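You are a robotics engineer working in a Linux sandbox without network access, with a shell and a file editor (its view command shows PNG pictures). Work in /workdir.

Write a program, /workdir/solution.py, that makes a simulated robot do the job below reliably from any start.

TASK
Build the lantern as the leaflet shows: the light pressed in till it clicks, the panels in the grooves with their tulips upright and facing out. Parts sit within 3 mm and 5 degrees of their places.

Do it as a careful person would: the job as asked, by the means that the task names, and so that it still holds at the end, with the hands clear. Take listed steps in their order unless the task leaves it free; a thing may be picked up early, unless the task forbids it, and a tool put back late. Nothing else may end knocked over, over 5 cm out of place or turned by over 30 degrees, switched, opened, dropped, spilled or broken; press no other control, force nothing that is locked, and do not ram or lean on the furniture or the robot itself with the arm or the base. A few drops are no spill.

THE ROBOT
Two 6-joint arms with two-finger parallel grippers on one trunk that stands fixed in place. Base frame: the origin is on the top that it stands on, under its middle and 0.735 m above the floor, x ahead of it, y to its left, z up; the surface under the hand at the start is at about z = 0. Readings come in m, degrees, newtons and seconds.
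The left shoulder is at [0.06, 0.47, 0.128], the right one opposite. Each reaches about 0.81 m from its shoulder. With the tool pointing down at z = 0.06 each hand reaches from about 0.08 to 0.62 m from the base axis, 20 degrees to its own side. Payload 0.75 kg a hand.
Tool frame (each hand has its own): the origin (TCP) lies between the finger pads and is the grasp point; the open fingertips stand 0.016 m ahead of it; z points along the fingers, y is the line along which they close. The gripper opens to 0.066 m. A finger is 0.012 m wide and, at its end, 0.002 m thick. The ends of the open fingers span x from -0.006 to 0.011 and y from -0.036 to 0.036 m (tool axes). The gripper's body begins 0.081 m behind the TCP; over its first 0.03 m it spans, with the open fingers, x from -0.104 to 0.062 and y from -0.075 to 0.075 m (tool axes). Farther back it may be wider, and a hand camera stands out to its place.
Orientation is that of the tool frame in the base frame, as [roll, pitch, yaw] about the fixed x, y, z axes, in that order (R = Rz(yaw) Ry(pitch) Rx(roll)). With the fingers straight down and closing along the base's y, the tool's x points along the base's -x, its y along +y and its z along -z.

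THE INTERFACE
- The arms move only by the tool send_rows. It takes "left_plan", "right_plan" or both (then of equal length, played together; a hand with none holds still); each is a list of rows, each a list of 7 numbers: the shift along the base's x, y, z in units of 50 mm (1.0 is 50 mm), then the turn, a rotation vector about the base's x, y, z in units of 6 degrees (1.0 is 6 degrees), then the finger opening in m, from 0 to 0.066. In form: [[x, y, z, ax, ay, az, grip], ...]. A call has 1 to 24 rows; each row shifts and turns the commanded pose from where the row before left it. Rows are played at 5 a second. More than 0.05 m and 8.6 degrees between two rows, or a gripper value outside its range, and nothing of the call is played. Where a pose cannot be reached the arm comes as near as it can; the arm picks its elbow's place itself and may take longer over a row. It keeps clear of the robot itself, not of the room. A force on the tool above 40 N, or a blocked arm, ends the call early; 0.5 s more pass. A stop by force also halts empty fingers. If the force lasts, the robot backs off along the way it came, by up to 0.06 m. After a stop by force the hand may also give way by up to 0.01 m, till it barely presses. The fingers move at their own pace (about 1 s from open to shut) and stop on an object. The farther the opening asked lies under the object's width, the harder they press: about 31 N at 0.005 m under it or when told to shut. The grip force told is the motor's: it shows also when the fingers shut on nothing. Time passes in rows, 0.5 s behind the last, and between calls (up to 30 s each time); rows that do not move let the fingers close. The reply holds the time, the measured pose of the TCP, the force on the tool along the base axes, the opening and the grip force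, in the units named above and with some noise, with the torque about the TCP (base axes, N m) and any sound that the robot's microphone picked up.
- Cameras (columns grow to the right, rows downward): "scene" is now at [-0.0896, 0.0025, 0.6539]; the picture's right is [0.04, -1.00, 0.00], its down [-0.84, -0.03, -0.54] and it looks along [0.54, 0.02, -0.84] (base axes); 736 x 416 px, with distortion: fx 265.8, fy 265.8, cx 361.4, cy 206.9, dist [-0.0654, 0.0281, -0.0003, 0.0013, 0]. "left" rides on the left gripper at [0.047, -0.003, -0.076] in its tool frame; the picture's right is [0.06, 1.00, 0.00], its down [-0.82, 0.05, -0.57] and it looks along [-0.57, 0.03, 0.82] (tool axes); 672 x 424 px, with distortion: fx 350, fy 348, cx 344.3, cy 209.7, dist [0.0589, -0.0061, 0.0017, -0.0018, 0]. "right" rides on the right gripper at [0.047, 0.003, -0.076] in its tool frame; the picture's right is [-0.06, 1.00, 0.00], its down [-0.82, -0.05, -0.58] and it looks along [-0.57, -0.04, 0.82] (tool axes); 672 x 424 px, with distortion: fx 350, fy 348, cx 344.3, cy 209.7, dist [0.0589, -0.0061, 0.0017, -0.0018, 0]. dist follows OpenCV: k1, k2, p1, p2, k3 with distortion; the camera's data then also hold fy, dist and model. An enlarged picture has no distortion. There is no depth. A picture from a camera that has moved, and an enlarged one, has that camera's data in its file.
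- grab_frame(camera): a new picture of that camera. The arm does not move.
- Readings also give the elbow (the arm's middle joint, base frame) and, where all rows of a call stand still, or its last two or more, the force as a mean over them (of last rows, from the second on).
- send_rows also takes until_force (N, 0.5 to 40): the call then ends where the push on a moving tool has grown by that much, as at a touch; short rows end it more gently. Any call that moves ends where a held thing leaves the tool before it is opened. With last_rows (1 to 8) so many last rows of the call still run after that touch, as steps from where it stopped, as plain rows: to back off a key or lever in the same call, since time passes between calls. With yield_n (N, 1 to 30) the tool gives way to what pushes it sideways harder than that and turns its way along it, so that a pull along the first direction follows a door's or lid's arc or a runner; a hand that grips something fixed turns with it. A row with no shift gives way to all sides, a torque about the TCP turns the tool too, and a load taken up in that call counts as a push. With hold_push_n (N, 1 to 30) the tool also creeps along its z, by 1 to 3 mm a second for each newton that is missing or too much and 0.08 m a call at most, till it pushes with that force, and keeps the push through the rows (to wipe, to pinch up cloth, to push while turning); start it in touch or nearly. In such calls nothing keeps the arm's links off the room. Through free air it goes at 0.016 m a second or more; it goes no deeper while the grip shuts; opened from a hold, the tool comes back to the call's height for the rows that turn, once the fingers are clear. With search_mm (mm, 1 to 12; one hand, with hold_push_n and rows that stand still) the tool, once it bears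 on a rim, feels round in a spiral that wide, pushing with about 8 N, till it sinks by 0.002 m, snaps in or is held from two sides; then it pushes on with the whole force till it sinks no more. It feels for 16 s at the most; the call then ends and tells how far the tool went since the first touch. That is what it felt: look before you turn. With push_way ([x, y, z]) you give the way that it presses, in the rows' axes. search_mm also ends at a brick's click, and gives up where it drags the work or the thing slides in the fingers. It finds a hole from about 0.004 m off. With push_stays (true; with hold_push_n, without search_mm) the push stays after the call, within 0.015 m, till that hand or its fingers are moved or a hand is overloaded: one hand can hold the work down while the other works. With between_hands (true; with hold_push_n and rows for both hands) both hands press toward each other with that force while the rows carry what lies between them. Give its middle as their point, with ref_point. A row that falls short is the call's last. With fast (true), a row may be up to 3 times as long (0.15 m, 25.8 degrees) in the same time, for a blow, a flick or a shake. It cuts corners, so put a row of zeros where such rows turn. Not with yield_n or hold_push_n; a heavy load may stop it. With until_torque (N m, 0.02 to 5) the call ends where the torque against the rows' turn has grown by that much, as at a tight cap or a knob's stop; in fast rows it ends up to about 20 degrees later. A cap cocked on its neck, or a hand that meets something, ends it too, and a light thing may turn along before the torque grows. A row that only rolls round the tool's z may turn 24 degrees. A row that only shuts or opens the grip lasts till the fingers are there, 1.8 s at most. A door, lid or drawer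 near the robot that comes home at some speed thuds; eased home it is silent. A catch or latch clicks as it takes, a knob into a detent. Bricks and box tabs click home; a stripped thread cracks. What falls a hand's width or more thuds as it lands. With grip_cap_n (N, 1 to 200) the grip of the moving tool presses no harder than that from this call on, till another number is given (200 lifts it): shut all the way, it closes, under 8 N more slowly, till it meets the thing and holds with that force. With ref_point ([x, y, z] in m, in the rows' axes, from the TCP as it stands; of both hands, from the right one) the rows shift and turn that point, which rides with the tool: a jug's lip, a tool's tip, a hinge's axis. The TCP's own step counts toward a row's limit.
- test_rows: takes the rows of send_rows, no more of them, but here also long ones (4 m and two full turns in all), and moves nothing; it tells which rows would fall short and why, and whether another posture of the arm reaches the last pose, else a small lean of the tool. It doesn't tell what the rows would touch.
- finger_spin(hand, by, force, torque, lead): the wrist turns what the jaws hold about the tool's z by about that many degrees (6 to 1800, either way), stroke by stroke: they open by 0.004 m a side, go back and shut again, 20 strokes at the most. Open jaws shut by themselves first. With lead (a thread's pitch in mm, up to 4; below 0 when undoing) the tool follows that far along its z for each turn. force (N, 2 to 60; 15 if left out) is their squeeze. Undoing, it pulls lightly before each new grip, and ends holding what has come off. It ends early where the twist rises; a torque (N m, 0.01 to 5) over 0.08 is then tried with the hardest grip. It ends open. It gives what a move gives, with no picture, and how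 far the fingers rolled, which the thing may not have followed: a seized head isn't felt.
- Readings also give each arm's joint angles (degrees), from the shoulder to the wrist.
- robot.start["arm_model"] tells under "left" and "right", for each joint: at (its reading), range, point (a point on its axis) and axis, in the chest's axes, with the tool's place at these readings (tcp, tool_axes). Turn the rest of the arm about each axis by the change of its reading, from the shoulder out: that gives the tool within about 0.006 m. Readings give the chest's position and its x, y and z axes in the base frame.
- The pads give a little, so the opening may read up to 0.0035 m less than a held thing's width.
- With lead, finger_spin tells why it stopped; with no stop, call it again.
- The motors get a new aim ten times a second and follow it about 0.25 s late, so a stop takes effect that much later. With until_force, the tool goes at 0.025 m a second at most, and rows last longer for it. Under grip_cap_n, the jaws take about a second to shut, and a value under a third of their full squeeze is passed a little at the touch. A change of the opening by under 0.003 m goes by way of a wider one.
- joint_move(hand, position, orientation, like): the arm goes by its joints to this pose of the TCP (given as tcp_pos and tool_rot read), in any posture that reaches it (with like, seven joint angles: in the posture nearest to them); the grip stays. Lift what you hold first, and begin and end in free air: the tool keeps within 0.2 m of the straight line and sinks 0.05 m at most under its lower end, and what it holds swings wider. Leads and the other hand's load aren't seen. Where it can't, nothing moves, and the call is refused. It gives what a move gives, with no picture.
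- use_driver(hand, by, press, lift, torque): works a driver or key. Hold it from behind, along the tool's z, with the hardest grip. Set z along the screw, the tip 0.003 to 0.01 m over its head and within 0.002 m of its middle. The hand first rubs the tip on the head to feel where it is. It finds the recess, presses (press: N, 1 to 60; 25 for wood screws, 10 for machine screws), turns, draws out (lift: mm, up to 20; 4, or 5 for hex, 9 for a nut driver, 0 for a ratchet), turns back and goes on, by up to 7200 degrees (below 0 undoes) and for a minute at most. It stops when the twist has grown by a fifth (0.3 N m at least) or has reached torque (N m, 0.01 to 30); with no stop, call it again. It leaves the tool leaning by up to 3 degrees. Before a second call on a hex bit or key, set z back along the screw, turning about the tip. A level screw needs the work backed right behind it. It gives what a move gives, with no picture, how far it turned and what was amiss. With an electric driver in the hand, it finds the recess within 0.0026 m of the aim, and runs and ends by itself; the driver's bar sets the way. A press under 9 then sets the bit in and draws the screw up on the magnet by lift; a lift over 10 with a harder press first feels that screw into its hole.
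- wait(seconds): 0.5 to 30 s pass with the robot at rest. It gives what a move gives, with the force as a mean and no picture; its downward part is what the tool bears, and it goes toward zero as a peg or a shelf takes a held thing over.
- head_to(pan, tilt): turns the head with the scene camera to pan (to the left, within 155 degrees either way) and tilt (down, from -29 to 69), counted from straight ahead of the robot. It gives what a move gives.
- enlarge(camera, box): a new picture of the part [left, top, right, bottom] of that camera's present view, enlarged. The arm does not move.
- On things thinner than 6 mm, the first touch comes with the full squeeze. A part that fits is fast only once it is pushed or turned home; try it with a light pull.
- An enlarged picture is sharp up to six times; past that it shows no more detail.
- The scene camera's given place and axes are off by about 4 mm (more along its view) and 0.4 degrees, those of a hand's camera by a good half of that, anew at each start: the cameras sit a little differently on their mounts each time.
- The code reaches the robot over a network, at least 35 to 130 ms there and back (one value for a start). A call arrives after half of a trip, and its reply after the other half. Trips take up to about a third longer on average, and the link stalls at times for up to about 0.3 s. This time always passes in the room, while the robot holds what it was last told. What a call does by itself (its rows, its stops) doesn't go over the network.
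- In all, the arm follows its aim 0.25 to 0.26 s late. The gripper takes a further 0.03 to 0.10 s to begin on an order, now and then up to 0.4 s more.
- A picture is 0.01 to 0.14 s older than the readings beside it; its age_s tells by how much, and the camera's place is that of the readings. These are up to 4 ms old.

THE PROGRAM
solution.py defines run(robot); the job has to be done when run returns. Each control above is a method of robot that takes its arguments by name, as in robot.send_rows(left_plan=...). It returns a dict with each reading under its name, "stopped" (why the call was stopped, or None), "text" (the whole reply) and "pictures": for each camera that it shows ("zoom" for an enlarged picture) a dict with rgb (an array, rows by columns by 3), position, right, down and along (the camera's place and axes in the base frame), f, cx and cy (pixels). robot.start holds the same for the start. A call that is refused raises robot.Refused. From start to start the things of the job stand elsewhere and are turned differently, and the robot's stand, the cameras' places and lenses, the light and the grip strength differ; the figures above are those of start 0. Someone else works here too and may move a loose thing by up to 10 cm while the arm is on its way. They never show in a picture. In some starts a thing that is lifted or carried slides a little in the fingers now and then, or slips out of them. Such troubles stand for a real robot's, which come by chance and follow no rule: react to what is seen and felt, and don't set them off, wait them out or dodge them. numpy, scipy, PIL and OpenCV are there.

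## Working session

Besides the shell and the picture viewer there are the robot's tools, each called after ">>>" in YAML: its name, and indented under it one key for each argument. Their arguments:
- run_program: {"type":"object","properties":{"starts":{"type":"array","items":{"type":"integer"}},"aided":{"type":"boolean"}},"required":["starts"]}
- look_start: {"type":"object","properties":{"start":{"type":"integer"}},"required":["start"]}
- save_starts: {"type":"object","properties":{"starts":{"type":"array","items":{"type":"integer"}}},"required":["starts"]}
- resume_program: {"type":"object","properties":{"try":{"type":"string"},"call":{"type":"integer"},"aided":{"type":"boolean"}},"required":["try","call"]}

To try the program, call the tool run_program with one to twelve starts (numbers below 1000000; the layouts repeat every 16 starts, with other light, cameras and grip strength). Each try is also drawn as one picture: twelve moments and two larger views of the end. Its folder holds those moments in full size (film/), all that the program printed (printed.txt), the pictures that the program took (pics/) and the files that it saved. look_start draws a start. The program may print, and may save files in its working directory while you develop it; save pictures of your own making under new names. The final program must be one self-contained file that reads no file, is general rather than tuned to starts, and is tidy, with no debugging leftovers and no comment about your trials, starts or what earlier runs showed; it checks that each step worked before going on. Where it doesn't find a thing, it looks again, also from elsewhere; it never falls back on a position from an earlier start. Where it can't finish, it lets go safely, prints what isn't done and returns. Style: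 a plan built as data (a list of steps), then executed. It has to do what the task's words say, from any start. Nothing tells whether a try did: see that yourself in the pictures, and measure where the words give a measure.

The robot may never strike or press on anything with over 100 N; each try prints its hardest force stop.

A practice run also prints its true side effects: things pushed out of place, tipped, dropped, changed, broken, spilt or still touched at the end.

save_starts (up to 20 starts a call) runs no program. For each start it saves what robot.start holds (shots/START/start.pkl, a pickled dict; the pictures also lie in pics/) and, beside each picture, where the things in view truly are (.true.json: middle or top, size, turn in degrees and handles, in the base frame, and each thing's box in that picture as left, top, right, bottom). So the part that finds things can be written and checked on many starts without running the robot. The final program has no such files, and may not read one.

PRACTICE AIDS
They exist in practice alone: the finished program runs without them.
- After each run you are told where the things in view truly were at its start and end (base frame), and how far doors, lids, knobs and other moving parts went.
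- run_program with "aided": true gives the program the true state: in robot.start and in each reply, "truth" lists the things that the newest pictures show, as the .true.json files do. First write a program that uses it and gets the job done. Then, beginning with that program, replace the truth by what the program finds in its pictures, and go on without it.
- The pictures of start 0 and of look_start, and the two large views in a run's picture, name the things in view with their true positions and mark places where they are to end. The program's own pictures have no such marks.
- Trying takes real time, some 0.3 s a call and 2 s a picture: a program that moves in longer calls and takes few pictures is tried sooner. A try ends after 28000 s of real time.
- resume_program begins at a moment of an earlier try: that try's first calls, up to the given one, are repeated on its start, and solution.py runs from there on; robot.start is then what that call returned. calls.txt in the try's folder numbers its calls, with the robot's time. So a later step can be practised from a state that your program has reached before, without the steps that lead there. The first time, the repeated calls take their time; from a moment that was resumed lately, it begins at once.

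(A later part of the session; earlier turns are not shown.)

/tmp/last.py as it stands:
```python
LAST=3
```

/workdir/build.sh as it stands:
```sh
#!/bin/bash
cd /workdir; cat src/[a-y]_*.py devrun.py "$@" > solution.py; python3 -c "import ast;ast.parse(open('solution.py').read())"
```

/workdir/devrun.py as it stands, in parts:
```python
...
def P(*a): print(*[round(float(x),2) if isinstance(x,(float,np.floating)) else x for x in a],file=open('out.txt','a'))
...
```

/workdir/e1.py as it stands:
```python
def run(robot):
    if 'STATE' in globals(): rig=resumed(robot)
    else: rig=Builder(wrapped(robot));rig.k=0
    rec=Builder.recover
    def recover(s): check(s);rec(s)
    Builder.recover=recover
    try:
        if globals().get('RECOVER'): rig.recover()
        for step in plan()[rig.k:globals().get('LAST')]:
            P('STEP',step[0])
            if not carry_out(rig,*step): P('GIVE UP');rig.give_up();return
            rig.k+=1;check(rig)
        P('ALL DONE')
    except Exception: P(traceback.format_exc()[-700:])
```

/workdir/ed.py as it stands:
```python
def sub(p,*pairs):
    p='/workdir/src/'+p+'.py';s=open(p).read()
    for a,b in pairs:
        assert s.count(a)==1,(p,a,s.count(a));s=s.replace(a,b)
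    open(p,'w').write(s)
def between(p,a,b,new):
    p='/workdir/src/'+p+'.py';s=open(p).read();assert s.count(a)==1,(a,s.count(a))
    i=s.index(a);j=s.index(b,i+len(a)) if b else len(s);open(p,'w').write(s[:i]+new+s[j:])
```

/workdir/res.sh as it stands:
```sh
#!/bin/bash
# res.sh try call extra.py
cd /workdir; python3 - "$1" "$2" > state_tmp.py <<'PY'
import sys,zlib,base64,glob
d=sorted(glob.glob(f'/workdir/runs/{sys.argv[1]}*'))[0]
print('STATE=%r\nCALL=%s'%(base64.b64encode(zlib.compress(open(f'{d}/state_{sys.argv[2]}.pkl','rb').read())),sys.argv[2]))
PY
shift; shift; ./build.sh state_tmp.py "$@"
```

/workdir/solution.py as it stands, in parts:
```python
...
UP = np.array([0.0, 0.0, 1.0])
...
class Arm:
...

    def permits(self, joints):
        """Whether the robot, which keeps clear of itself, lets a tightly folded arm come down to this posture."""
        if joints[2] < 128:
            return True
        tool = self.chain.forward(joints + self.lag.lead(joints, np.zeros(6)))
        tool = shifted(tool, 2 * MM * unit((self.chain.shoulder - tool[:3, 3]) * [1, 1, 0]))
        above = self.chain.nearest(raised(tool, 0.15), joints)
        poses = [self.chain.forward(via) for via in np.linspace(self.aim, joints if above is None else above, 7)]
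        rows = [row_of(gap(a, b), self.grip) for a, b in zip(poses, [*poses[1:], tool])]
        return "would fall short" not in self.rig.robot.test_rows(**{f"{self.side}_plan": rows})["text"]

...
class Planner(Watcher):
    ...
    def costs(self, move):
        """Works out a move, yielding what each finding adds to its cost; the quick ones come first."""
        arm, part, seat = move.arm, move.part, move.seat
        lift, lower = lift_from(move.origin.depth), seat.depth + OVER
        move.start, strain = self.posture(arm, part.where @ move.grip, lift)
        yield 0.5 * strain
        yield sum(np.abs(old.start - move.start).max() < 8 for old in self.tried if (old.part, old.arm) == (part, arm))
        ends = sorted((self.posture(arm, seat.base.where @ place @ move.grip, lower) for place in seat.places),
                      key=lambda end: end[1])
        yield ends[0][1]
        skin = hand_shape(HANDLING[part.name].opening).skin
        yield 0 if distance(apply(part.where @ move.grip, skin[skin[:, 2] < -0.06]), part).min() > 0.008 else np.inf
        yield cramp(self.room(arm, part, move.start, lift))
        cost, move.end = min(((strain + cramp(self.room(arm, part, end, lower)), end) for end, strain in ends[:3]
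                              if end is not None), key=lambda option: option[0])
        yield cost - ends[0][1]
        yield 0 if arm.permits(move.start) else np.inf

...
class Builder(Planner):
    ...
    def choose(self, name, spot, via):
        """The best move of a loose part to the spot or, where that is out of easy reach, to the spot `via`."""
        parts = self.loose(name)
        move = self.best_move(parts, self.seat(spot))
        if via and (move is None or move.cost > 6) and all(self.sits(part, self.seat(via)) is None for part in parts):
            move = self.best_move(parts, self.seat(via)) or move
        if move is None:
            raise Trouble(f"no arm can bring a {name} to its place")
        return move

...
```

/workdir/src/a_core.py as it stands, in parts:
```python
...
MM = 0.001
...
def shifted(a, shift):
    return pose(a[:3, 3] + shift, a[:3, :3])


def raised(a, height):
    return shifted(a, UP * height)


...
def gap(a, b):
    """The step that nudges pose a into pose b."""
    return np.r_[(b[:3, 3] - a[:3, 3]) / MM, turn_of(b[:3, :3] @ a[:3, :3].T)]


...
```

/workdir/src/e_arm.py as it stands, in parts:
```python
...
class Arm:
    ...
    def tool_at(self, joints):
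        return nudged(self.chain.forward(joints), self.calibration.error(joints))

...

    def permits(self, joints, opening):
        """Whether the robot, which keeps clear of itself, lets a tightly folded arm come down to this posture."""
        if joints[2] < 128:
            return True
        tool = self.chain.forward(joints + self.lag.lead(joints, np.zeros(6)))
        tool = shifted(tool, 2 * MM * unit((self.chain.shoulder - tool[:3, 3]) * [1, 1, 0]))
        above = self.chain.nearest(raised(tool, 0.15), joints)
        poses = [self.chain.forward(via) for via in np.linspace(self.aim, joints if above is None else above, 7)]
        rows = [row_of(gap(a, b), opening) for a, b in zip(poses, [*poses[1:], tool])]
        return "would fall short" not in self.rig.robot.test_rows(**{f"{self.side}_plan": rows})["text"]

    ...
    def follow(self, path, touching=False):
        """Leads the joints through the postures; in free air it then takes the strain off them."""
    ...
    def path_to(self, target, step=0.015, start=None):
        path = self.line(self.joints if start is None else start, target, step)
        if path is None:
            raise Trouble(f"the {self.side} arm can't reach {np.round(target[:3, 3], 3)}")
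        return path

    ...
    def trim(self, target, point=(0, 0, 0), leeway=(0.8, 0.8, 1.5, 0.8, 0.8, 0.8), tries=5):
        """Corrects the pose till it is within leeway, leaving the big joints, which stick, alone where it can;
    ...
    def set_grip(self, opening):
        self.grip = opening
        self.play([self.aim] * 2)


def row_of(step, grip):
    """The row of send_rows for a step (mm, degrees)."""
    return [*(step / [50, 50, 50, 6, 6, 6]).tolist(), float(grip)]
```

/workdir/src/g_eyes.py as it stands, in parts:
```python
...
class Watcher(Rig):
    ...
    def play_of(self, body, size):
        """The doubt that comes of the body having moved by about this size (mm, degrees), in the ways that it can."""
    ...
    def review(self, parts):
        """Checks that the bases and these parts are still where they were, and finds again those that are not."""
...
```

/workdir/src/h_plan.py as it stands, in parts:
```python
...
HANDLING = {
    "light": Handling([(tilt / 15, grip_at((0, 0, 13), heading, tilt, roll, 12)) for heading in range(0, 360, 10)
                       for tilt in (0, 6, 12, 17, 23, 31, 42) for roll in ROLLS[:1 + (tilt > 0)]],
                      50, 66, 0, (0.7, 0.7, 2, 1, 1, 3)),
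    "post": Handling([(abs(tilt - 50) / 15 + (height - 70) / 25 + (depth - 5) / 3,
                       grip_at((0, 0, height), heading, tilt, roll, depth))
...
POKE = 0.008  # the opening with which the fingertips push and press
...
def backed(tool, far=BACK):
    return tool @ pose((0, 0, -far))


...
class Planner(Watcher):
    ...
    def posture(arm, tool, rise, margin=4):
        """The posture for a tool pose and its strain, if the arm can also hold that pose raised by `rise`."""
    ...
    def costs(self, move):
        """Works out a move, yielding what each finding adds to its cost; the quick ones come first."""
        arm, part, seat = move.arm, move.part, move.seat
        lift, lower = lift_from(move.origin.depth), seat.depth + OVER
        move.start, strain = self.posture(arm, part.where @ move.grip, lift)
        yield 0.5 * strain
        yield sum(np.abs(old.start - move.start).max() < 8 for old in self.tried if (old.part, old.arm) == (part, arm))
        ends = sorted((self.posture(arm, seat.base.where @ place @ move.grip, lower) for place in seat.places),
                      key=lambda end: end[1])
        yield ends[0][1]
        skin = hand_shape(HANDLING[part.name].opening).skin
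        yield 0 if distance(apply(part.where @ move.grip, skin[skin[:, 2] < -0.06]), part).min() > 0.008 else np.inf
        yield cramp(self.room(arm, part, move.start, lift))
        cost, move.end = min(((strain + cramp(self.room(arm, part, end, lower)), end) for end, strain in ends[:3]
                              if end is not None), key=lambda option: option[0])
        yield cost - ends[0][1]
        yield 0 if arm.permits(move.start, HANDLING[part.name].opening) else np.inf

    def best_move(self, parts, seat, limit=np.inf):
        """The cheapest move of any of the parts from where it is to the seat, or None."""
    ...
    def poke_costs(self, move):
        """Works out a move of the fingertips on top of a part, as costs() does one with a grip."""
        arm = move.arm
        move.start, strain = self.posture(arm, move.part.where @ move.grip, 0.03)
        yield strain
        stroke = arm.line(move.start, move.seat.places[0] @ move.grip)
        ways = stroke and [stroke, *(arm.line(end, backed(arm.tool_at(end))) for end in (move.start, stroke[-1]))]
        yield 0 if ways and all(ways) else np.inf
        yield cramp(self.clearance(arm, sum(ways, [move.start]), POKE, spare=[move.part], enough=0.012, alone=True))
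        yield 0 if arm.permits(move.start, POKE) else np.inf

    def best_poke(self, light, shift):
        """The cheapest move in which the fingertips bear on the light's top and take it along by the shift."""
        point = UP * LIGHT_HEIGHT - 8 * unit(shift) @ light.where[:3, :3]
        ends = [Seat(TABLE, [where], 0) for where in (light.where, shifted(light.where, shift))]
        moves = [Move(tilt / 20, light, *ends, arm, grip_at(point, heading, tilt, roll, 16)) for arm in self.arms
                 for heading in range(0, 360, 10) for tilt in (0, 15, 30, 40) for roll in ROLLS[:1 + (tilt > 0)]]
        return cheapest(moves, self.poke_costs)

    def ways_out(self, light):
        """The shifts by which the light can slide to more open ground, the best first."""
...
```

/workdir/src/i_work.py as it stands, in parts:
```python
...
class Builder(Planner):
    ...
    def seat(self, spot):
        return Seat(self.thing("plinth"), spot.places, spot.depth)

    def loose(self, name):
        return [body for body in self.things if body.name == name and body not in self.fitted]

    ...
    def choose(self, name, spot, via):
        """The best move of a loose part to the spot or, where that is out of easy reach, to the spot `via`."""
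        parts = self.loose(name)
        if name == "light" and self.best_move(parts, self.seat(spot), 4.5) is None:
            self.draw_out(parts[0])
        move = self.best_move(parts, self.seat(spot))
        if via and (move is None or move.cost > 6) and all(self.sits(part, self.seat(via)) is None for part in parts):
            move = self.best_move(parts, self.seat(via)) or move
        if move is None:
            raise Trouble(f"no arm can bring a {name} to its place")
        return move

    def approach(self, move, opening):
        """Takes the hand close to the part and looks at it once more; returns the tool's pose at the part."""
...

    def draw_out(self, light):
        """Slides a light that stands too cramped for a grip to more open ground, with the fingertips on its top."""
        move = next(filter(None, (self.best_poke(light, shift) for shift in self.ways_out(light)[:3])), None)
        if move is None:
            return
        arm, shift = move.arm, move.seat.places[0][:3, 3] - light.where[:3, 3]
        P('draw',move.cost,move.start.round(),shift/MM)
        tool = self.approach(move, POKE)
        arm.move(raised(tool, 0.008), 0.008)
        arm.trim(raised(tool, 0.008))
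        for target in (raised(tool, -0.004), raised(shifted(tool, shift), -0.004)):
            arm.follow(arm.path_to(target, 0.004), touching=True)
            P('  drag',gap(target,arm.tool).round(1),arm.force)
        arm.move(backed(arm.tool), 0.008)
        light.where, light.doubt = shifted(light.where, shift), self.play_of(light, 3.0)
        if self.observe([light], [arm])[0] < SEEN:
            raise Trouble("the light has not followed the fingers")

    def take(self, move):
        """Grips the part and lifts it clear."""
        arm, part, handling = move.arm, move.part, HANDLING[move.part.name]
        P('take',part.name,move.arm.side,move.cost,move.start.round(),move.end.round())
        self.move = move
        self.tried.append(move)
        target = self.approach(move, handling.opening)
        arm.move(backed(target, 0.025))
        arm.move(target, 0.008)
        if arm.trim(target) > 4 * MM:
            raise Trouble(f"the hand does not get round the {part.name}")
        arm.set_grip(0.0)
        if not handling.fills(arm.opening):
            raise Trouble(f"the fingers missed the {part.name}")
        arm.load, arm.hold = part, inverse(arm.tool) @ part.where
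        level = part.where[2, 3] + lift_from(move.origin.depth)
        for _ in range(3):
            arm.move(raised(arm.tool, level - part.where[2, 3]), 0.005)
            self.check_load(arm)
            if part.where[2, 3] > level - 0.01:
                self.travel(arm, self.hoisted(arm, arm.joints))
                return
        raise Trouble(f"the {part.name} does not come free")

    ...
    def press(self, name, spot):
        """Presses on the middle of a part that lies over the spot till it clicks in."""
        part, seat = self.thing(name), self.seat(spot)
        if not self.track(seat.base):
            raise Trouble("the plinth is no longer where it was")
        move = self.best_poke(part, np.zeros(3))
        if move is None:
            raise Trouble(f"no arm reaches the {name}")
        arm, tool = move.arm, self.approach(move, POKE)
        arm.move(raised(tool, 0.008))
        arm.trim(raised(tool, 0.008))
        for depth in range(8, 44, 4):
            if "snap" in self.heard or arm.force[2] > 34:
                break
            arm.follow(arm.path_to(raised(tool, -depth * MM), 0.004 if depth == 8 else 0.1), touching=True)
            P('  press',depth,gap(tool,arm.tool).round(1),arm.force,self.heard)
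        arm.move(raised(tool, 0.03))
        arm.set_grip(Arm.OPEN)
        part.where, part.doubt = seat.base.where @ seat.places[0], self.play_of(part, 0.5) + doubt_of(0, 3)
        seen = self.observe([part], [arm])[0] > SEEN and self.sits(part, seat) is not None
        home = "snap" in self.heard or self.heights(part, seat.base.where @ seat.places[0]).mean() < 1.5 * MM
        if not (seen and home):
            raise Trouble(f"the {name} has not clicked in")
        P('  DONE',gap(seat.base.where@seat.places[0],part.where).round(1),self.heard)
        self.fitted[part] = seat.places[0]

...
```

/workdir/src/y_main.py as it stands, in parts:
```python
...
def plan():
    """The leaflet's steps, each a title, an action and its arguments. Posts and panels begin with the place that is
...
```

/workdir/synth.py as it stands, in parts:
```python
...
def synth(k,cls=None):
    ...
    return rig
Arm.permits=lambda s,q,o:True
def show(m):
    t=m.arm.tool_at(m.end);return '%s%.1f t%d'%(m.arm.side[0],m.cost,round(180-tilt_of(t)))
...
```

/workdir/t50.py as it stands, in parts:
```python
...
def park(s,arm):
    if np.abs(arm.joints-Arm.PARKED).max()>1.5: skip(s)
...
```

```bash
cd /workdir && cat > /tmp/e.py <<'E'
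from ed import *
sub('e_arm',('''def permits(self, joints, opening):
        """Whether the robot, which keeps clear of itself, lets a tightly folded arm come down to this posture."""''','''def permits(self, joints):
        """Whether the robot, which keeps clear of itself, lets a tightly folded arm come down to this posture with
        the fingers as they are."""'''),("row_of(gap(a, b), opening) for","row_of(gap(a, b), self.grip) for"))
sub('h_plan',("arm.permits(move.start, HANDLING[part.name].opening)","arm.permits(move.start)"),("arm.permits(move.start, POKE)","arm.permits(move.start)"))
between('i_work','    def draw_out(self, light):','    def take(','''    def poise(self, move):
        """Brings the fingertips just over the part's top; returns the tool's pose at the touch."""
        tool = self.approach(move, POKE)
        move.arm.move(raised(tool, 0.008), 0.008)
        move.arm.trim(raised(tool, 0.008))
        return tool

    def draw_out(self, light):
        """Slides a light that stands too cramped for a grip to more open ground, with the fingertips on its top."""
        for arm in self.arms:
            arm.set_grip(POKE)
        move = next(filter(None, (self.best_poke(light, shift) for shift in self.ways_out(light)[:3])), None)
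        if move:
            arm, shift = move.arm, move.seat.places[0][:3, 3] - light.where[:3, 3]
            P('draw',move.cost,move.start.round(),shift/MM)
            tool = raised(self.poise(move), -0.005)
            for target in (tool, shifted(tool, shift)):
                arm.follow(arm.path_to(target, 0.004), touching=True)
                P('  drag',gap(target,arm.tool).round(1),arm.force)
            light.where, light.doubt = shifted(light.where, shift), self.play_of(light, 3.0)
            arm.move(backed(arm.tool), 0.008)
        for arm in self.arms:
            self.park(arm)
        self.review([light])

''')
sub('i_work',('''        if name == "light" and self.best_move(parts, self.seat(spot), 4.5) is None:
            self.draw_out(parts[0])
        move = self.best_move(parts, self.seat(spot))
''','''        move = self.best_move(parts, self.seat(spot), 4.5 if name == "light" else np.inf)
        if move is None and name == "light":
            self.draw_out(parts[0])
            move = self.best_move(parts, self.seat(spot))
'''),('''        arm, tool = move.arm, self.approach(move, POKE)
        arm.move(raised(tool, 0.008))
        arm.trim(raised(tool, 0.008))
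''','''        arm, tool = move.arm, self.poise(move)
'''))
E
PYTHONPATH=. python3 /tmp/e.py; ./res.sh 033_start177 49 /tmp/last.py e1.py
```

```text
(no output)
```

>>> resume_program:
  try: "033_start177"
  call: 49

```text
start 177: the program ran to its end; ended at 227 s after 79 calls; force stops 0; side effects: none; picture: runs/036_start177/film.png
truly, at the start (base frame, m): lantern plinth middle [0.216, -0.025, 0.014], turned -90.0 degrees; grooved post middle [0.161, 0.351, 0.089], turned 0.0 degrees; tulip panel middle [0.164, -0.245, 0.073], turned -90.0 degrees; grooved post middle [0.161, 0.287, 0.089], turned 0.0 degrees; tulip panel middle [0.234, -0.245, 0.073], turned -90.0 degrees; grooved post middle [0.161, 0.223, 0.089], turned -180.0 degrees; tulip panel middle [0.304, -0.245, 0.073], turned -90.0 degrees; grooved post middle [0.161, 0.159, 0.089], turned -90.0 degrees; tulip panel middle [0.374, -0.245, 0.073], turned -90.0 degrees; top frame middle [0.311, 0.255, 0.026], turned -90.0 degrees; lantern lid middle [0.338, -0.457, 0.025], turned 66.0 degrees; puck light middle [0.149, -0.358, 0.023], turned 121.0 degrees; post board middle [0.266, 0.255, 0.013], turned -90.0 degrees; lantern leaflet middle [0.526, 0.065, 0.133], turned -91.0 degrees; panel board middle [0.266, -0.305, 0.013], turned -90.0 degrees
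truly, at the end (base frame, m): lantern plinth middle [0.216, -0.025, 0.014], turned -90.0 degrees; grooved post middle [0.161, 0.351, 0.089], turned 0.0 degrees; tulip panel middle [0.164, -0.245, 0.073], turned -90.0 degrees; grooved post middle [0.161, 0.287, 0.089], turned 0.0 degrees; tulip panel middle [0.234, -0.245, 0.073], turned -90.0 degrees; grooved post middle [0.161, 0.223, 0.089], turned -180.0 degrees; tulip panel middle [0.304, -0.245, 0.073], turned -90.0 degrees; grooved post middle [0.161, 0.159, 0.089], turned -90.0 degrees; tulip panel middle [0.374, -0.245, 0.073], turned -90.0 degrees; top frame middle [0.311, 0.255, 0.026], turned -90.0 degrees; lantern lid middle [0.338, -0.457, 0.025], turned 66.0 degrees; puck light middle [0.216, -0.025, 0.034], turned 165.0 degrees; panel board middle [0.266, -0.305, 0.013], turned -90.0 degrees; post board middle [0.266, 0.255, 0.013], turned -90.0 degrees; lantern leaflet middle [0.526, 0.065, 0.133], turned -91.0 degrees
```

```bash
cd /workdir && cat runs/036*/out.txt | grep -v "realign" | cut -c1-170
```

```text
STEP lay the light in its recess
draw 2.03 [ 22. -13. 148.  22.  70.  29.] [ 60.62 -35.     0.  ]
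  route 5 2 34 [23.  9.]
  obs 57 light 0.83 [-0.1  0.2  0.5  0.  -0.4  0. ] r[-0.7  0.5  1.3  0.  -0.   0.2] 0.9s
  trim 58 [-0.9 -0.1  1.4] -> [-0.6  0.2  1. ] [-0.1 -0.   0.2] 2
  drag [0.  0.1 6.3 0.2 0.3 0.2] [-1.9 -7.7 35.8]
  drag [-6.4  8.1  6.6  1.3  1.6 -0.1] [-12.    4.2  25.3]
  route 1 2 23 [23. 23.]
  obs 66 plinth 0.91 [-0.2 -0.1  0.  -0.  -0.   0. ] 0.1s
  obs 67 post board 0.66 [ 0.   0.1 -0.  -0.   0.  -0.1] 0.4s
  obs 68 panel board 0.66 [ 0.   0.1 -0.  -0.  -0.   0. ] 0.4s
  obs 69 light 0.86 [-3.5  5.1 -3.7  0.2  0.1  0. ] 0.3s
  route 1 2 23 [23. 23.]
  obs 73 light 0.84 [-1.1  1.5  2.5  0.2  0.   0. ] r[ 0.5 -0.2 -0.5  0.   0.1 -0.1] 1.5s
take light right 1.98 [ 30. -22. 152.   1.  50.  -3.] [70. 29. 82.  1. 69. -6.]
  route 1 2 13 [23. 19.]
  obs 78 light 0.87 [-0.2 -0.   0.7 -0.5  0.   0. ] r[0.7 0.2 1.  0.2 0.1 0.2] 1.2s
  trim 80 [ 0.1 -0.2 -0.1] -> [ 0.1 -0.2 -0.1] [-0.   0.2 -0.1] 0
  obs 84 light 0.86 [ 0.5 -0.2  0.2  0.1  0.2 -0. ] r[ 0.  -0.1  0.1  0.1  0.1  0. ] 0.6s
  route 1 2 7 [18. 23.]
  route 15 3 49 [23. 23.]
  route 1 2 31 [23. 23.]
  obs 90 plinth 0.89 [-0.3 -0.1  0.  -0.  -0.  -0. ] 0.1s
  obs 95 light 0.75 [0.8 0.  0.9 0.1 0.  0. ] r[ 0.8  0.1  0.6 -0.1  0.1 -0. ] l[ 0.3  0.4  0.7  0.2 -0.2 -0.1] 1.4s
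  trim 96 [-0.1 -0.7 -0.7] -> [-0.1 -0.7 -0.7] [-0.4  0.   0.1] 0
  obs 100 light 0.76 [-0.1  1.  -0.5  0.1  0.1  0. ] r[ 0.   0.6 -0.2  0.1  0.  -0. ] l[-0.2 -0.1 -0.1 -0.   0.   0. ] 0.9s
  obs 104 light 0.78 [-0.4 -1.   0.1  0.1 -0.   0. ] r[-0.2 -0.6  0.  -0.2  0.1 -0. ] l[0. 0. 0. 0. 0. 0.] 0.6s
  stab [-0.1  0.2 -1.7 -0.1 -0.1 -0.2] [-0.3 -1.6  5.7]
  obs 112 light 0.78 [ 0.1 -0.1  0.6 -0.   0.1 -0. ] r[ 0.2 -0.1  0.2  0.   0.1 -0. ] l[ 0.2 -0.2 -0.3  0.   0.1 -0. ] 1.0s
  DONE [ 0.  -0.2  0.6  0.   0.1 -0. ] 
state 112 242 MB
STEP press the light in
  obs 113 plinth 0.87 [-0. -0.  0. -0. -0.  0.] 0.1s
  route 1 2 31 [23. 23.]
  route 1 2 7 [19. 23.]
  obs 120 light 0.81 [ 0.2  0.  -0.2  0.1  0.   0. ] r[ 0.3 -0.1 -0.1  0.   0.   0. ] 1.1s
  trim 121 [-0.7 -0.7 -0.9] -> [-0.7 -0.7 -0.9] [-0.1 -0.1 -0.2] 0
  press 8 [-0.5  0.  -2.1  0.2 -0.1 -0.2] [ 0.1  1.  11.4] 
  press 12 [-0.7 -0.  -4.5  0.3 -0.1 -0.3] [-0.4 -0.7 11.9] heard: snap
  obs 128 light 0.75 [ 0.1  0.1  0.5 -0.4  0.4  0. ] r[-0.   0.1  0.1 -0.  -0.  -0. ] 0.9s
  DONE [ 0.2  0.1  0.5 -0.4  0.4  0. ] heard: snap
state 128 242 MB
ALL DONE
```

```bash
cd /workdir && cat > /tmp/e.py <<'E'
from ed import *
between('i_work','    def draw_out(self, light):','    def take(','''    def drag(self, move):
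        """Lowers the fingertips on to a part till they bear on it lightly, and takes it along to the seat."""
        arm, part = move.arm, move.part
        shift = move.seat.places[0][:3, 3] - part.where[:3, 3]
        P('draw',move.cost,move.start.round(),shift/MM)
        tool, forces = self.poise(move), []
        for depth in range(-3, 10):
            pressing = arm.path_to(raised(tool, -depth * MM))[-1]
            arm.follow([pressing], touching=True)
            forces.append(arm.force[2])
            P('  down',depth,gap(tool,arm.tool).round(1),arm.force)
            if forces[-1] > max(forces[:2]) + 7:
                break
        arm.follow(arm.path_to(shifted(arm.tool_at(pressing), shift), 0.004, pressing), touching=True)
        P('  drag',gap(shifted(tool,shift),arm.tool).round(1),arm.force)
        part.where, part.doubt = shifted(part.where, shift), self.play_of(part, 3.0)
        arm.move(backed(arm.tool), 0.008)

    def draw_out(self, light):
        """Slides a light that stands too cramped for a grip to more open ground."""
        for arm in self.arms:
            arm.set_grip(POKE)
        move = next(filter(None, (self.best_poke(light, shift) for shift in self.ways_out(light)[:3])), None)
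        if move:
            self.drag(move)
        for arm in self.arms:
            self.park(arm)
        self.review([light])

''')
E
PYTHONPATH=. python3 /tmp/e.py; ./build.sh /tmp/last.py e1.py; sed -i 's/Arm.permits=lambda s,q,o:True/Arm.permits=lambda s,q:True/' synth.py; cat > t56.py <<'E'
from synth import *
for k in range(16):
    b=synth(k,Builder);t0=time.time();m=b.best_move(b.loose('light'),b.seat(plan()[1][3]),4.5);print(k,m and (show(m),m.start.round()),round(time.time()-t0),flush=True)
E
timeout 550 python3 t56.py
```

```text
0 ('r2.1 t0', array([ 22., -18., 149.,   0.,  49., -88.])) 4
1 ('r4.3 t12', array([ 62., -21., 153.,  -9.,  58., 147.])) 4
2 ('r1.6 t0', array([ -9.,  17., 108.,   0.,  55.,  51.])) 4
3 ('r1.9 t0', array([  4.,  -6., 138.,   0.,  48.,  -6.])) 5
4 ('r2.0 t0', array([  5., -27., 156.,   0.,  50.,   5.])) 4
5 ('r3.4 t6', array([  58.,  -11.,  144.,   -7.,   44., -116.])) 5
6 ('r2.3 t0', array([ 21.,  -7., 138.,   0.,  48.,   1.])) 7
7 ('r1.6 t0', array([ 48., -24., 157.,   0.,  48.,  -2.])) 4
8 ('r3.3 t0', array([24., 38., 71.,  0., 71.,  4.])) 5
9 ('r2.0 t0', array([ -3., -20., 151.,   0.,  49., -13.])) 6
10 ('r1.9 t0', array([ 11.,  -5., 137.,   0.,  49.,   1.])) 4
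11 ('r1.5 t0', array([ 66.,  -4., 137.,   0.,  47.,   6.])) 5
12 ('r2.5 t0', array([ 24., -21., 153.,   0.,  49.,   4.])) 7
13 ('r1.5 t0', array([ 68.,   2., 130.,   0.,  48.,   8.])) 8
14 ('r1.7 t0', array([10., 51., 48.,  0., 81., 50.])) 5
15 ('r3.3 t6', array([ 46., -10., 143.,   5.,  51.,  42.])) 6
```

```bash
cd /workdir && sed -i 's/self.seat(spot), 4.5 if name/self.seat(spot), 4.0 if name/' src/i_work.py && ./build.sh /tmp/last.py e1.py && sed -i 's/self.seat(spot), 4.0 if name/self.seat(spot), 0.0 if name/' solution.py
```

```text
(no output)
```

>>> run_program:
  starts: [113,129,165,168,175]
  aided: true

```text
start 113: the program ran to its end; ended at 222 s after 133 calls; force stops 0; side effects: none; picture: runs/037_start113/film.png
truly, at the start (base frame, m): lantern plinth middle [0.216, -0.025, 0.014], turned -90.0 degrees; grooved post middle [0.161, 0.351, 0.089], turned 0.0 degrees; tulip panel middle [0.164, -0.245, 0.073], turned -90.0 degrees; grooved post middle [0.161, 0.287, 0.089], turned 0.0 degrees; tulip panel middle [0.234, -0.245, 0.073], turned -90.0 degrees; grooved post middle [0.161, 0.223, 0.089], turned -180.0 degrees; tulip panel middle [0.304, -0.245, 0.073], turned -90.0 degrees; grooved post middle [0.161, 0.159, 0.089], turned -90.0 degrees; tulip panel middle [0.374, -0.245, 0.073], turned -90.0 degrees; top frame middle [0.311, 0.255, 0.026], turned -90.0 degrees; lantern lid middle [0.338, -0.457, 0.025], turned 66.0 degrees; puck light middle [0.149, -0.358, 0.023], turned 121.0 degrees; post board middle [0.266, 0.255, 0.013], turned -90.0 degrees; lantern leaflet middle [0.526, 0.065, 0.133], turned -91.0 degrees; panel board middle [0.266, -0.305, 0.013], turned -90.0 degrees
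truly, at the end (base frame, m): lantern plinth middle [0.216, -0.025, 0.014], turned -90.0 degrees; grooved post middle [0.161, 0.351, 0.089], turned 0.0 degrees; tulip panel middle [0.164, -0.245, 0.073], turned -90.0 degrees; grooved post middle [0.161, 0.287, 0.089], turned 0.0 degrees; tulip panel middle [0.234, -0.245, 0.073], turned -90.0 degrees; grooved post middle [0.161, 0.223, 0.089], turned -180.0 degrees; tulip panel middle [0.304, -0.245, 0.073], turned -90.0 degrees; grooved post middle [0.161, 0.159, 0.089], turned -90.0 degrees; tulip panel middle [0.374, -0.245, 0.073], turned -90.0 degrees; top frame middle [0.311, 0.255, 0.026], turned -90.0 degrees; lantern lid middle [0.338, -0.457, 0.025], turned 66.0 degrees; puck light middle [0.216, -0.025, 0.035], turned 166.0 degrees; panel board middle [0.266, -0.305, 0.013], turned -90.0 degrees; post board middle [0.266, 0.255, 0.013], turned -90.0 degrees; lantern leaflet middle [0.526, 0.065, 0.133], turned -91.0 degrees

start 129: the program ran to its end; ended at 221 s after 134 calls; force stops 0; side effects: none; picture: runs/037_start129/film.png
truly, at the start (base frame, m): lantern plinth middle [0.216, -0.025, 0.014], turned -90.0 degrees; grooved post middle [0.161, 0.351, 0.089], turned 0.0 degrees; tulip panel middle [0.164, -0.245, 0.073], turned -90.0 degrees; grooved post middle [0.161, 0.287, 0.089], turned 0.0 degrees; tulip panel middle [0.234, -0.245, 0.073], turned -90.0 degrees; grooved post middle [0.161, 0.223, 0.089], turned 180.0 degrees; tulip panel middle [0.304, -0.245, 0.073], turned -90.0 degrees; grooved post middle [0.161, 0.159, 0.089], turned -90.0 degrees; tulip panel middle [0.374, -0.245, 0.073], turned -90.0 degrees; top frame middle [0.311, 0.255,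 0.026], turned -90.0 degrees; lantern lid middle [0.338, -0.457, 0.025], turned 66.0 degrees; puck light middle [0.149, -0.358, 0.023], turned 121.0 degrees; lantern leaflet middle [0.526, 0.065, 0.133], turned -91.0 degrees; post board middle [0.266, 0.255, 0.013], turned -90.0 degrees; panel board middle [0.266, -0.305, 0.013], turned -90.0 degrees
truly, at the end (base frame, m): lantern plinth middle [0.216, -0.025, 0.014], turned -90.0 degrees; grooved post middle [0.161, 0.351, 0.089], turned 0.0 degrees; tulip panel middle [0.164, -0.245, 0.073], turned -90.0 degrees; grooved post middle [0.161, 0.287, 0.089], turned 0.0 degrees; tulip panel middle [0.234, -0.245, 0.073], turned -90.0 degrees; grooved post middle [0.161, 0.223, 0.089], turned 180.0 degrees; tulip panel middle [0.304, -0.245, 0.073], turned -90.0 degrees; grooved post middle [0.161, 0.159, 0.089], turned -90.0 degrees; tulip panel middle [0.374, -0.245, 0.073], turned -90.0 degrees; top frame middle [0.311, 0.255, 0.026], turned -90.0 degrees; lantern lid middle [0.338, -0.457, 0.025], turned 66.0 degrees; puck light middle [0.216, -0.025, 0.035], turned 166.0 degrees; panel board middle [0.266, -0.305, 0.013], turned -90.0 degrees; post board middle [0.266, 0.255, 0.013], turned -90.0 degrees; lantern leaflet middle [0.526, 0.065, 0.133], turned -91.0 degrees

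start 165: the program ran to its end; ended at 417 s after 248 calls; force stops 0; side effects: none; picture: runs/037_start165/film.png
truly, at the start (base frame, m): lantern plinth middle [0.316, -0.075, 0.014], turned -90.0 degrees; grooved post middle [0.261, 0.301, 0.089], turned 0.0 degrees; tulip panel middle [0.259, -0.308, 0.073], turned -89.0 degrees; grooved post middle [0.261, 0.237, 0.089], turned 0.0 degrees; tulip panel middle [0.329, -0.306, 0.073], turned -89.0 degrees; grooved post middle [0.261, 0.173, 0.089], turned -180.0 degrees; tulip panel middle [0.399, -0.305, 0.073], turned -89.0 degrees; grooved post middle [0.261, 0.109, 0.089], turned -90.0 degrees; tulip panel middle [0.469, -0.304, 0.073], turned -89.0 degrees; top frame middle [0.411, 0.205, 0.026], turned -90.0 degrees; lantern lid middle [0.398, -0.539, 0.023], turned -121.0 degrees; puck light middle [0.201, -0.281, 0.02], turned 109.0 degrees; post board middle [0.366, 0.205, 0.013], turned -90.0 degrees; panel board middle [0.362, -0.366, 0.013], turned -89.0 degrees; lantern leaflet middle [0.63, -0.075, 0.133], turned -89.0 degrees
truly, at the end (base frame, m): lantern plinth middle [0.316, -0.075, 0.014], turned -90.0 degrees; grooved post middle [0.261, 0.301, 0.089], turned 0.0 degrees; tulip panel middle [0.259, -0.308, 0.073], turned -89.0 degrees; grooved post middle [0.261, 0.237, 0.089], turned 0.0 degrees; tulip panel middle [0.329, -0.306, 0.073], turned -89.0 degrees; grooved post middle [0.261, 0.173, 0.089], turned -180.0 degrees; tulip panel middle [0.399, -0.305, 0.073], turned -89.0 degrees; grooved post middle [0.261, 0.109, 0.089], turned -90.0 degrees; tulip panel middle [0.469, -0.304, 0.073], turned -89.0 degrees; top frame middle [0.411, 0.205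, 0.026], turned -90.0 degrees; lantern lid middle [0.398, -0.539, 0.023], turned -121.0 degrees; puck light middle [0.316, -0.075, 0.035], turned 115.0 degrees; panel board middle [0.362, -0.366, 0.013], turned -89.0 degrees; post board middle [0.366, 0.205, 0.013], turned -90.0 degrees; lantern leaflet middle [0.63, -0.075, 0.133], turned -89.0 degrees
lay the light in its recess: the light is no longer where it was
lay the light in its recess: the light is no longer where it was

start 168: the program ran to its end; ended at 249 s after 150 calls; force stops 0; side effects: none; picture: runs/037_start168/film.png
truly, at the start (base frame, m): lantern plinth middle [0.316, 0.025, 0.014], turned -90.0 degrees; grooved post middle [0.261, 0.401, 0.089], turned 0.0 degrees; tulip panel middle [0.26, -0.211, 0.073], turned -89.0 degrees; grooved post middle [0.261, 0.337, 0.089], turned 0.0 degrees; tulip panel middle [0.33, -0.21, 0.073], turned -89.0 degrees; grooved post middle [0.261, 0.273, 0.089], turned -180.0 degrees; tulip panel middle [0.4, -0.209, 0.073], turned -89.0 degrees; grooved post middle [0.261, 0.209, 0.089], turned -90.0 degrees; tulip panel middle [0.47, -0.208, 0.073], turned -89.0 degrees; top frame middle [0.411, 0.305, 0.026], turned -90.0 degrees; lantern lid middle [0.388, -0.34, 0.027], turned -65.0 degrees; post board middle [0.366, 0.305, 0.013], turned -90.0 degrees; panel board middle [0.363, -0.269, 0.013], turned -89.0 degrees; lantern leaflet middle [0.63, 0.031, 0.133], turned -89.0 degrees
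truly, at the end (base frame, m): lantern plinth middle [0.316, 0.025, 0.014], turned -90.0 degrees; grooved post middle [0.261, 0.401, 0.089], turned 0.0 degrees; tulip panel middle [0.26, -0.211, 0.073], turned -89.0 degrees; grooved post middle [0.261, 0.337, 0.089], turned 0.0 degrees; tulip panel middle [0.33, -0.21, 0.073], turned -89.0 degrees; grooved post middle [0.261, 0.273, 0.089], turned -180.0 degrees; tulip panel middle [0.4, -0.209, 0.073], turned -89.0 degrees; grooved post middle [0.261, 0.209, 0.089], turned -90.0 degrees; tulip panel middle [0.47, -0.208, 0.073], turned -89.0 degrees; top frame middle [0.411, 0.305, 0.026], turned -90.0 degrees; lantern lid middle [0.388, -0.34, 0.027], turned -65.0 degrees; puck light middle [0.316, 0.025, 0.035], turned -78.0 degrees; panel board middle [0.363, -0.269, 0.013], turned -89.0 degrees; post board middle [0.366, 0.305, 0.013], turned -90.0 degrees; lantern leaflet middle [0.63, 0.031, 0.133], turned -89.0 degrees

start 175: the program ran to its end; ended at 389 s after 207 calls; force stops 0; side effects: none; picture: runs/037_start175/film.png
truly, at the start (base frame, m): lantern plinth middle [0.316, 0.025, 0.014], turned -90.0 degrees; grooved post middle [0.261, 0.401, 0.089], turned 0.0 degrees; tulip panel middle [0.267, -0.199, 0.073], turned -95.0 degrees; grooved post middle [0.261, 0.337, 0.089], turned 0.0 degrees; tulip panel middle [0.337, -0.205, 0.073], turned -95.0 degrees; grooved post middle [0.261, 0.273, 0.089], turned -180.0 degrees; tulip panel middle [0.406, -0.211, 0.073], turned -95.0 degrees; grooved post middle [0.261, 0.209, 0.089], turned -90.0 degrees; tulip panel middle [0.476, -0.217, 0.073], turned -95.0 degrees; top frame middle [0.411, 0.305, 0.026], turned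 -90.0 degrees; lantern lid middle [0.312, -0.369, 0.027], turned 8.0 degrees; puck light middle [0.194, -0.308, 0.019], turned 52.0 degrees; post board middle [0.366, 0.305, 0.013], turned -90.0 degrees; panel board middle [0.363, -0.268, 0.013], turned -95.0 degrees; lantern leaflet middle [0.632, -0.025, 0.133], turned -90.0 degrees
truly, at the end (base frame, m): lantern plinth middle [0.316, 0.025, 0.014], turned -90.0 degrees; grooved post middle [0.261, 0.401, 0.089], turned 0.0 degrees; tulip panel middle [0.267, -0.199, 0.073], turned -95.0 degrees; grooved post middle [0.261, 0.337, 0.089], turned 0.0 degrees; tulip panel middle [0.337, -0.205, 0.073], turned -95.0 degrees; grooved post middle [0.261, 0.273, 0.089], turned -180.0 degrees; tulip panel middle [0.406, -0.211, 0.073], turned -95.0 degrees; grooved post middle [0.261, 0.209, 0.089], turned -90.0 degrees; tulip panel middle [0.476, -0.217, 0.073], turned -95.0 degrees; top frame middle [0.411, 0.305, 0.026], turned -90.0 degrees; lantern lid middle [0.312, -0.369, 0.027], turned 8.0 degrees; puck light middle [0.316, 0.025, 0.034], turned -37.0 degrees; panel board middle [0.363, -0.268, 0.013], turned -95.0 degrees; post board middle [0.366, 0.305, 0.013], turned -90.0 degrees; lantern leaflet middle [0.632, -0.025, 0.133], turned -90.0 degrees
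lay the light in its recess: the light is no longer where it was
```

```bash
cd /workdir; for d in runs/037*; do echo == $d; sed -n '/STEP lay/,$p' $d/out.txt | grep  "draw\|down\|drag\|take\|TROUBLE\|DONE\|press" | cut -c1-150 | awk '/down/{l2=l1;l1=$0;next} /drag/{print l2;print l1} {print}'; done
```

```text
== runs/037_start113
draw 1.3 [ 33. -26. 152.  16.  62.  53.] [ 60.62 -35.     0.  ]
  down 0 [ 0.3 -0.3  0.3 -0.2 -0.1  0. ] [0.6 1.3 5.9]
  down 1 [ 0.3 -0.3  0.  -0.2 -0.1 -0. ] [-0.8 -2.5 11.1]
  drag [-1.   1.7  0.2  0.5  0.3 -0.1] [-6.8  1.5  3.7]
take light right 1.9 [ 28. -22. 152.   1.  50.  -3.] [71. 29. 82.  0. 69. -5.]
  DONE [-0.  -0.1  0.6  0.1  0.3  0. ] 
STEP press the light in
  press 8 [ 0.5  0.4 -2.3  0.3 -0.1  0.1] [ 2.   3.6 10.9] 
  press 12 [ 0.5  0.7 -4.5  0.6 -0.2  0.2] [ 0.2  0.2 11.1] heard: snap
  DONE [ 0.3  0.   1.  -0.6  0.6 -0. ] heard: snap
ALL DONE
== runs/037_start129
draw 1.95 [ 22. -13. 148.  22.  70.  29.] [ 60.62 -35.     0.  ]
  down -1 [-0.9  0.3  2.1  0.2  0.1  0.4] [-0.5 -0.2  9.9]
  down 0 [-0.9  0.5  1.9  0.2  0.3  0.1] [-0.7 -1.3 13.5]
  drag [-2.8  3.7  2.2  0.6  0.5  0. ] [-8.7  1.9  8.4]
take light right 1.87 [ 28. -22. 152.   1.  50.  -3.] [71. 29. 82.  1. 69. -6.]
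  DONE [ 0.1  0.1  0.8 -0.1  0.3  0. ] 
STEP press the light in
  press 8 [ 0.7 -0.3 -2.6  0.2 -0.2  0.1] [1.8 4.3 9.7] 
  press 12 [ 0.5 -0.3 -5.3  0.4 -0.3 -0. ] [ 1.1  2.3 10. ] heard: snap
  DONE [ 0.2 -0.1  0.9 -0.2  0.3 -0. ] heard: snap
ALL DONE
== runs/037_start165
draw 0.5 [ 64. -14. 143. -21.  47.  38.] [-70.   0.   0.]
  down -1 [-0.4  0.8  1.6  0.2  0.   0.1] [-4.1 -1.4  7. ]
  down 0 [-0.3  1.   1.4  0.2  0.   0.2] [-4.9 -1.5 11.2]
  drag [ 0.6 -0.3  0.3  0.1  0.2  0.1] [ 2.2  6.3 -1.3]
take light right 1.62 [ 85. -15. 149. -23.  48. -38.] [57. 30. 82. -3. 70.  9.]
TROUBLE 90 lay the light in its recess the light is no longer where it was
draw 0.48 [ 63. -14. 143. -19.  47.  36.] [-70.   0.   0.]
  down 0 [-0.4 -0.2  1.1 -0.   0.  -0.3] [ 0.2 -0.1  9.2]
  down 1 [-0.4  0.2  1.1  0.1 -0.  -0.3] [-4.3 -1.  11.8]
  drag [ 0.9 -0.1 -0.7 -0.1  0.   0.4] [ 2.3  4.5 -0.3]
take light right 1.64 [ 85. -15. 149. -22.  48. -50.] [58. 30. 82. -3. 70. -1.]
TROUBLE 149 lay the light in its recess the light is no longer where it was
draw 0.63 [ 56. -10. 139.  -2.  52. -83.] [-67.61  18.12   0.  ]
  down 1 [ 0.4 -0.4 -0.3 -0.1 -0.1  0.1] [0.6 1.1 5.5]
  down 2 [ 0.7 -0.1 -0.3 -0.  -0.2  0.1] [ 1.3  0.4 12.6]
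  drag [ 1.9 -0.3 -0.3  0.  -0.3  0. ] [4.  2.7 2.3]
take light right 1.54 [ 73.  -9. 143.  -2.  47.  15.] [58. 30. 82. -3. 70. -1.]
  DONE [ 0.  -0.   0.5 -0.2  0.   0. ] 
STEP press the light in
  press 8 [ 1.1  0.5 -1.4  0.3 -0.4 -0. ] [-0.5  0.1 10.5] 
  press 12 [ 1.   0.3 -3.9  0.3 -0.4 -0. ] [-0.1 -1.1 11.5] heard: snap
  DONE [ 0.3  0.1  0.6 -0.4  0.5 -0. ] heard: snap
ALL DONE
== runs/037_start168
draw 2.26 [21. 34. 75.  8. 69. -2.] [ 60.62 -35.     0.  ]
  down 4 [ 1.6  0.5  2.   0.1 -0.4  0.1] [ 0.3  0.4 10.1]
  down 5 [ 1.6  0.6  1.9  0.1 -0.4  0.1] [-5.7 -1.9 11.4]
  drag [-0.   1.7 -3.7  0.2 -0.  -0.1] [-15.7  -3.1   1.4]
take light right 2.04 [17. 51. 48.  4. 82.  4.] [61. 47. 49.  4. 84.  4.]
  DONE [ 0.2  0.1  1.1 -0.1  0.2 -0. ] 
STEP press the light in
  press 8 [ 0.9 -0.1 -2.7 -0.1 -0.2  0. ] [-0.3  1.1  9.8] 
  press 12 [ 0.8 -0.1 -5.5 -0.2 -0.3  0. ] [ 0.5 -1.5 11.1] heard: snap
  DONE [ 0.1 -0.2  0.7  0.2  0.2 -0. ] heard: snap
ALL DONE
== runs/037_start175
draw 1.06 [ 63.  -8. 137. -15.  61.   3.] [-67.61  18.12   0.  ]
  down -1 [-0.1 -0.5  2.  -0.3  0.   0.1] [-0.5  1.6  4. ]
  down 0 [-0.1 -0.2  1.9 -0.2  0.   0. ] [-1.9  0.7 12.9]
  drag [ 0.8  0.6  0.2 -0.1 -0.1  0. ] [-0.2 -5.2  0.2]
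take light right 2.07 [ 88. -12. 147. -19.  52. -20.] [ 63.  48.  48.   0.  83. -12.]
TROUBLE 97 lay the light in its recess the light is no longer where it was
draw 1.05 [ 57.  -5. 136.  -7.  62. -20.] [-60.62  35.     0.  ]
  down 2 [-0.3  0.1  0.2 -0.2  0.2  0. ] [-1.2  0.1  9.5]
  down 3 [-0.4  0.2  0.1 -0.2  0.2  0. ] [-1.2 -2.2 14.3]
  drag [ 5.4  0.6 -0.2 -0.  -0.8 -0.3] [ 3.6 -6.2 10.2]
take light right 2.88 [ 71.  -8. 142.   0.  51.  -0.] [60. 48. 49.  6. 84. 79.]
  DONE [ 0.2  0.   1.   0.4 -0.6 -0. ] 
STEP press the light in
  press 8 [-0.5 -0.5 -2.6 -0.1 -0.2  0.1] [ 0.8 -4.1 10.7] 
  press 12 [-0.6 -0.  -6.1 -0.2 -0.2  0. ] [ 1.5 -3.2 11.2] heard: snap
  DONE [-0.1 -0.   0.1  0.   0.1 -0. ] heard: snap
ALL DONE
```

```bash
cd /workdir && for d in runs/037*{165,175}; do sed -n '/STEP lay/,/TROUBLE/p' $d/out.txt | grep -v "down\|route\|board\|plinth" | cut -c1-150;  sed -n '/TROUBLE/,/draw/p' $d/out.txt | grep "light" | head -7 | cut -c1-150; done; ls runs/037*165/o0[6-9]*
```

```text
STEP lay the light in its recess
draw 0.5 [ 64. -14. 143. -21.  47.  38.] [-70.   0.   0.]
  realign 0.91 0.91 0.77 0.77 [-0. -0. -0.  0.  0.  0.]
  obs 57 light 0.89 [ 0.1 -0.2  0.1 -0.4 -0.2 -0. ] r[-0.1  0.7  0.3 -0.  -0.1  0. ] 1.4s
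  trim 58 [-0.5  0.  -0.9] -> [-0.5  0.  -0.9] [-0.3  0.   0. ] 0
  drag [ 0.6 -0.3  0.3  0.1  0.2  0.1] [ 2.2  6.3 -1.3]
  obs 71 light 0.18 [0. 0. 0. 0. 0. 0.] 0.5s
  realign 0.15 0.16 0.3 0.25 [ 9.1 -3.6  7.3  1.2  1.4 -0. ]
  obs 76 light 0.14 [0. 0. 0. 0. 0. 0.] r[0. 0. 0. 0. 0. 0.] 1.9s
  obs 81 light 0.92 [ 1.9 -2.5 -4.9 -0.2 -0.3  0. ] 0.4s
  realign 0.91 0.91 0.77 0.77 [ 0. -0. -0.  0. -0. -0.]
  obs 85 light 0.92 [-0.7  0.6  1.4  0.1  0.2  0. ] r[ 0.1  0.1  0.3  0.   0.  -0. ] 1.3s
take light right 1.62 [ 85. -15. 149. -23.  48. -38.] [57. 30. 82. -3. 70.  9.]
  realign 0.06 0.16 0.33 0.19 [-0.6  9.7 -8.6 -1.4  0.7  0. ]
  obs 90 light 0.14 [0. 0. 0. 0. 0. 0.] r[0. 0. 0. 0. 0. 0.] 1.5s
TROUBLE 90 lay the light in its recess the light is no longer where it was
TROUBLE 90 lay the light in its recess the light is no longer where it was
  obs 96 light 0.91 [ 0.2 -0.1 -0.3 -0.  -0.1  0. ] 0.1s
TROUBLE 149 lay the light in its recess the light is no longer where it was
  obs 155 light 0.91 [ 0.2 -0.2 -0.4 -0.1 -0.1  0. ] 0.1s
STEP lay the light in its recess
draw 1.06 [ 63.  -8. 137. -15.  61.   3.] [-67.61  18.12   0.  ]
  obs 59 light 0.80 [ 0.9 -1.2 -0.4 -5.4 -2.7 -0. ] r[ 0.6  0.3  0.6  0.  -0.1 -0. ] 0.9s
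  trim 60 [-0.3 -0.1 -0.4] -> [-0.3 -0.1 -0.4] [-0.   0.1  0.1] 0
  drag [ 0.8  0.6  0.2 -0.1 -0.1  0. ] [-0.2 -5.2  0.2]
  obs 73 light 0.14 [0. 0. 0. 0. 0. 0.] 0.4s
  realign 0.16 0.15 0.31 0.24 [-0.4 -6.7  5.1  1.4  0.7  0. ]
  obs 78 light 0.14 [0. 0. 0. 0. 0. 0.] l[0. 0. 0. 0. 0. 0.] 1.7s
  obs 83 light 0.92 [ 1.8 -2.6 -5.1  0.2 -0.3  0. ] 0.4s
  realign 0.91 0.91 0.78 0.78 [-0.  0.  0.  0. -0.  0.]
  obs 88 light 0.80 [-0.5  0.7  1.3  0.3 -0.1 -0. ] l[-1.   0.6  0.8  0.1 -0.1 -0.1] 1.0s
take light right 2.07 [ 88. -12. 147. -19.  52. -20.] [ 63.  48.  48.   0.  83. -12.]
  obs 97 light 0.18 [0. 0. 0. 0. 0. 0.] r[0. 0. 0. 0. 0. 0.] 1.5s
TROUBLE 97 lay the light in its recess the light is no longer where it was
TROUBLE 97 lay the light in its recess the light is no longer where it was
  obs 105 light 0.91 [ 0.3 -0.3 -0.6 -0.2  0.   0. ] 0.2s
runs/037_start165/o068.jpg
runs/037_start165/o069.jpg
runs/037_start165/o070.jpg
runs/037_start165/o071.jpg
runs/037_start165/o076.jpg
runs/037_start165/o081.jpg
runs/037_start165/o085.jpg
runs/037_start165/o090.jpg
runs/037_start165/o093.jpg
runs/037_start165/o094.jpg
runs/037_start165/o095.jpg
runs/037_start165/o096.jpg
runs/037_start165/o097.jpg
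runs/037_start165/o098.jpg
runs/037_start165/o099.jpg
```

```bash
cd /workdir && cat > /tmp/e.py <<'E'
from ed import *
between('i_work','    def drag(self, move):','    def draw_out(','''    def drag(self, move):
        """Takes a part along to the seat with the fingertips on its top, sinking whenever they bear too lightly."""
        arm, part = move.arm, move.part
        step, gone, depth = (move.seat.places[0][:3, 3] - part.where[:3, 3]) / 10, 0, -3 * MM
        P('draw',move.cost,move.start.round(),step/MM)
        tool = self.poise(move)
        arm.follow(arm.path_to(raised(tool, -depth), 0.002), touching=True)
        firm = arm.force[2] + 7
        while gone < 10 and depth < 15 * MM:
            gone, depth = (gone + 1, depth) if arm.force[2] > firm else (gone, depth + 1 * MM)
            arm.follow(arm.path_to(shifted(tool, gone * step - depth * UP))[-1:], touching=True)
            P('  down',gone,depth/MM,gap(tool,arm.tool).round(1),arm.force)
        part.where, part.doubt = shifted(part.where, gone * step), self.play_of(part, 3.0)
        arm.move(backed(arm.tool), 0.008)

''')
sub('i_work',('''        parts = self.loose(name)
        move = self.best_move(parts, self.seat(spot), 4.0 if name == "light" else np.inf)
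        if move is None and name == "light":
            self.draw_out(parts[0])
            move = self.best_move(parts, self.seat(spot))
''','''        parts = self.loose(name)
        move = self.best_move(parts, self.seat(spot), 4.0 if name == "light" else np.inf)
        if move is None and name == "light":
            self.draw_out(parts[0])
            move = self.best_move(self.loose(name), self.seat(spot))
'''))
sub('h_plan',("LIGHT_HEIGHT - 8 * unit","LIGHT_HEIGHT - 10 * unit"))
E
PYTHONPATH=. python3 /tmp/e.py; ./build.sh /tmp/last.py e1.py && sed -i 's/self.seat(spot), 4.0 if name/self.seat(spot), 0.0 if name/' solution.py
```

```text
(no output)
```

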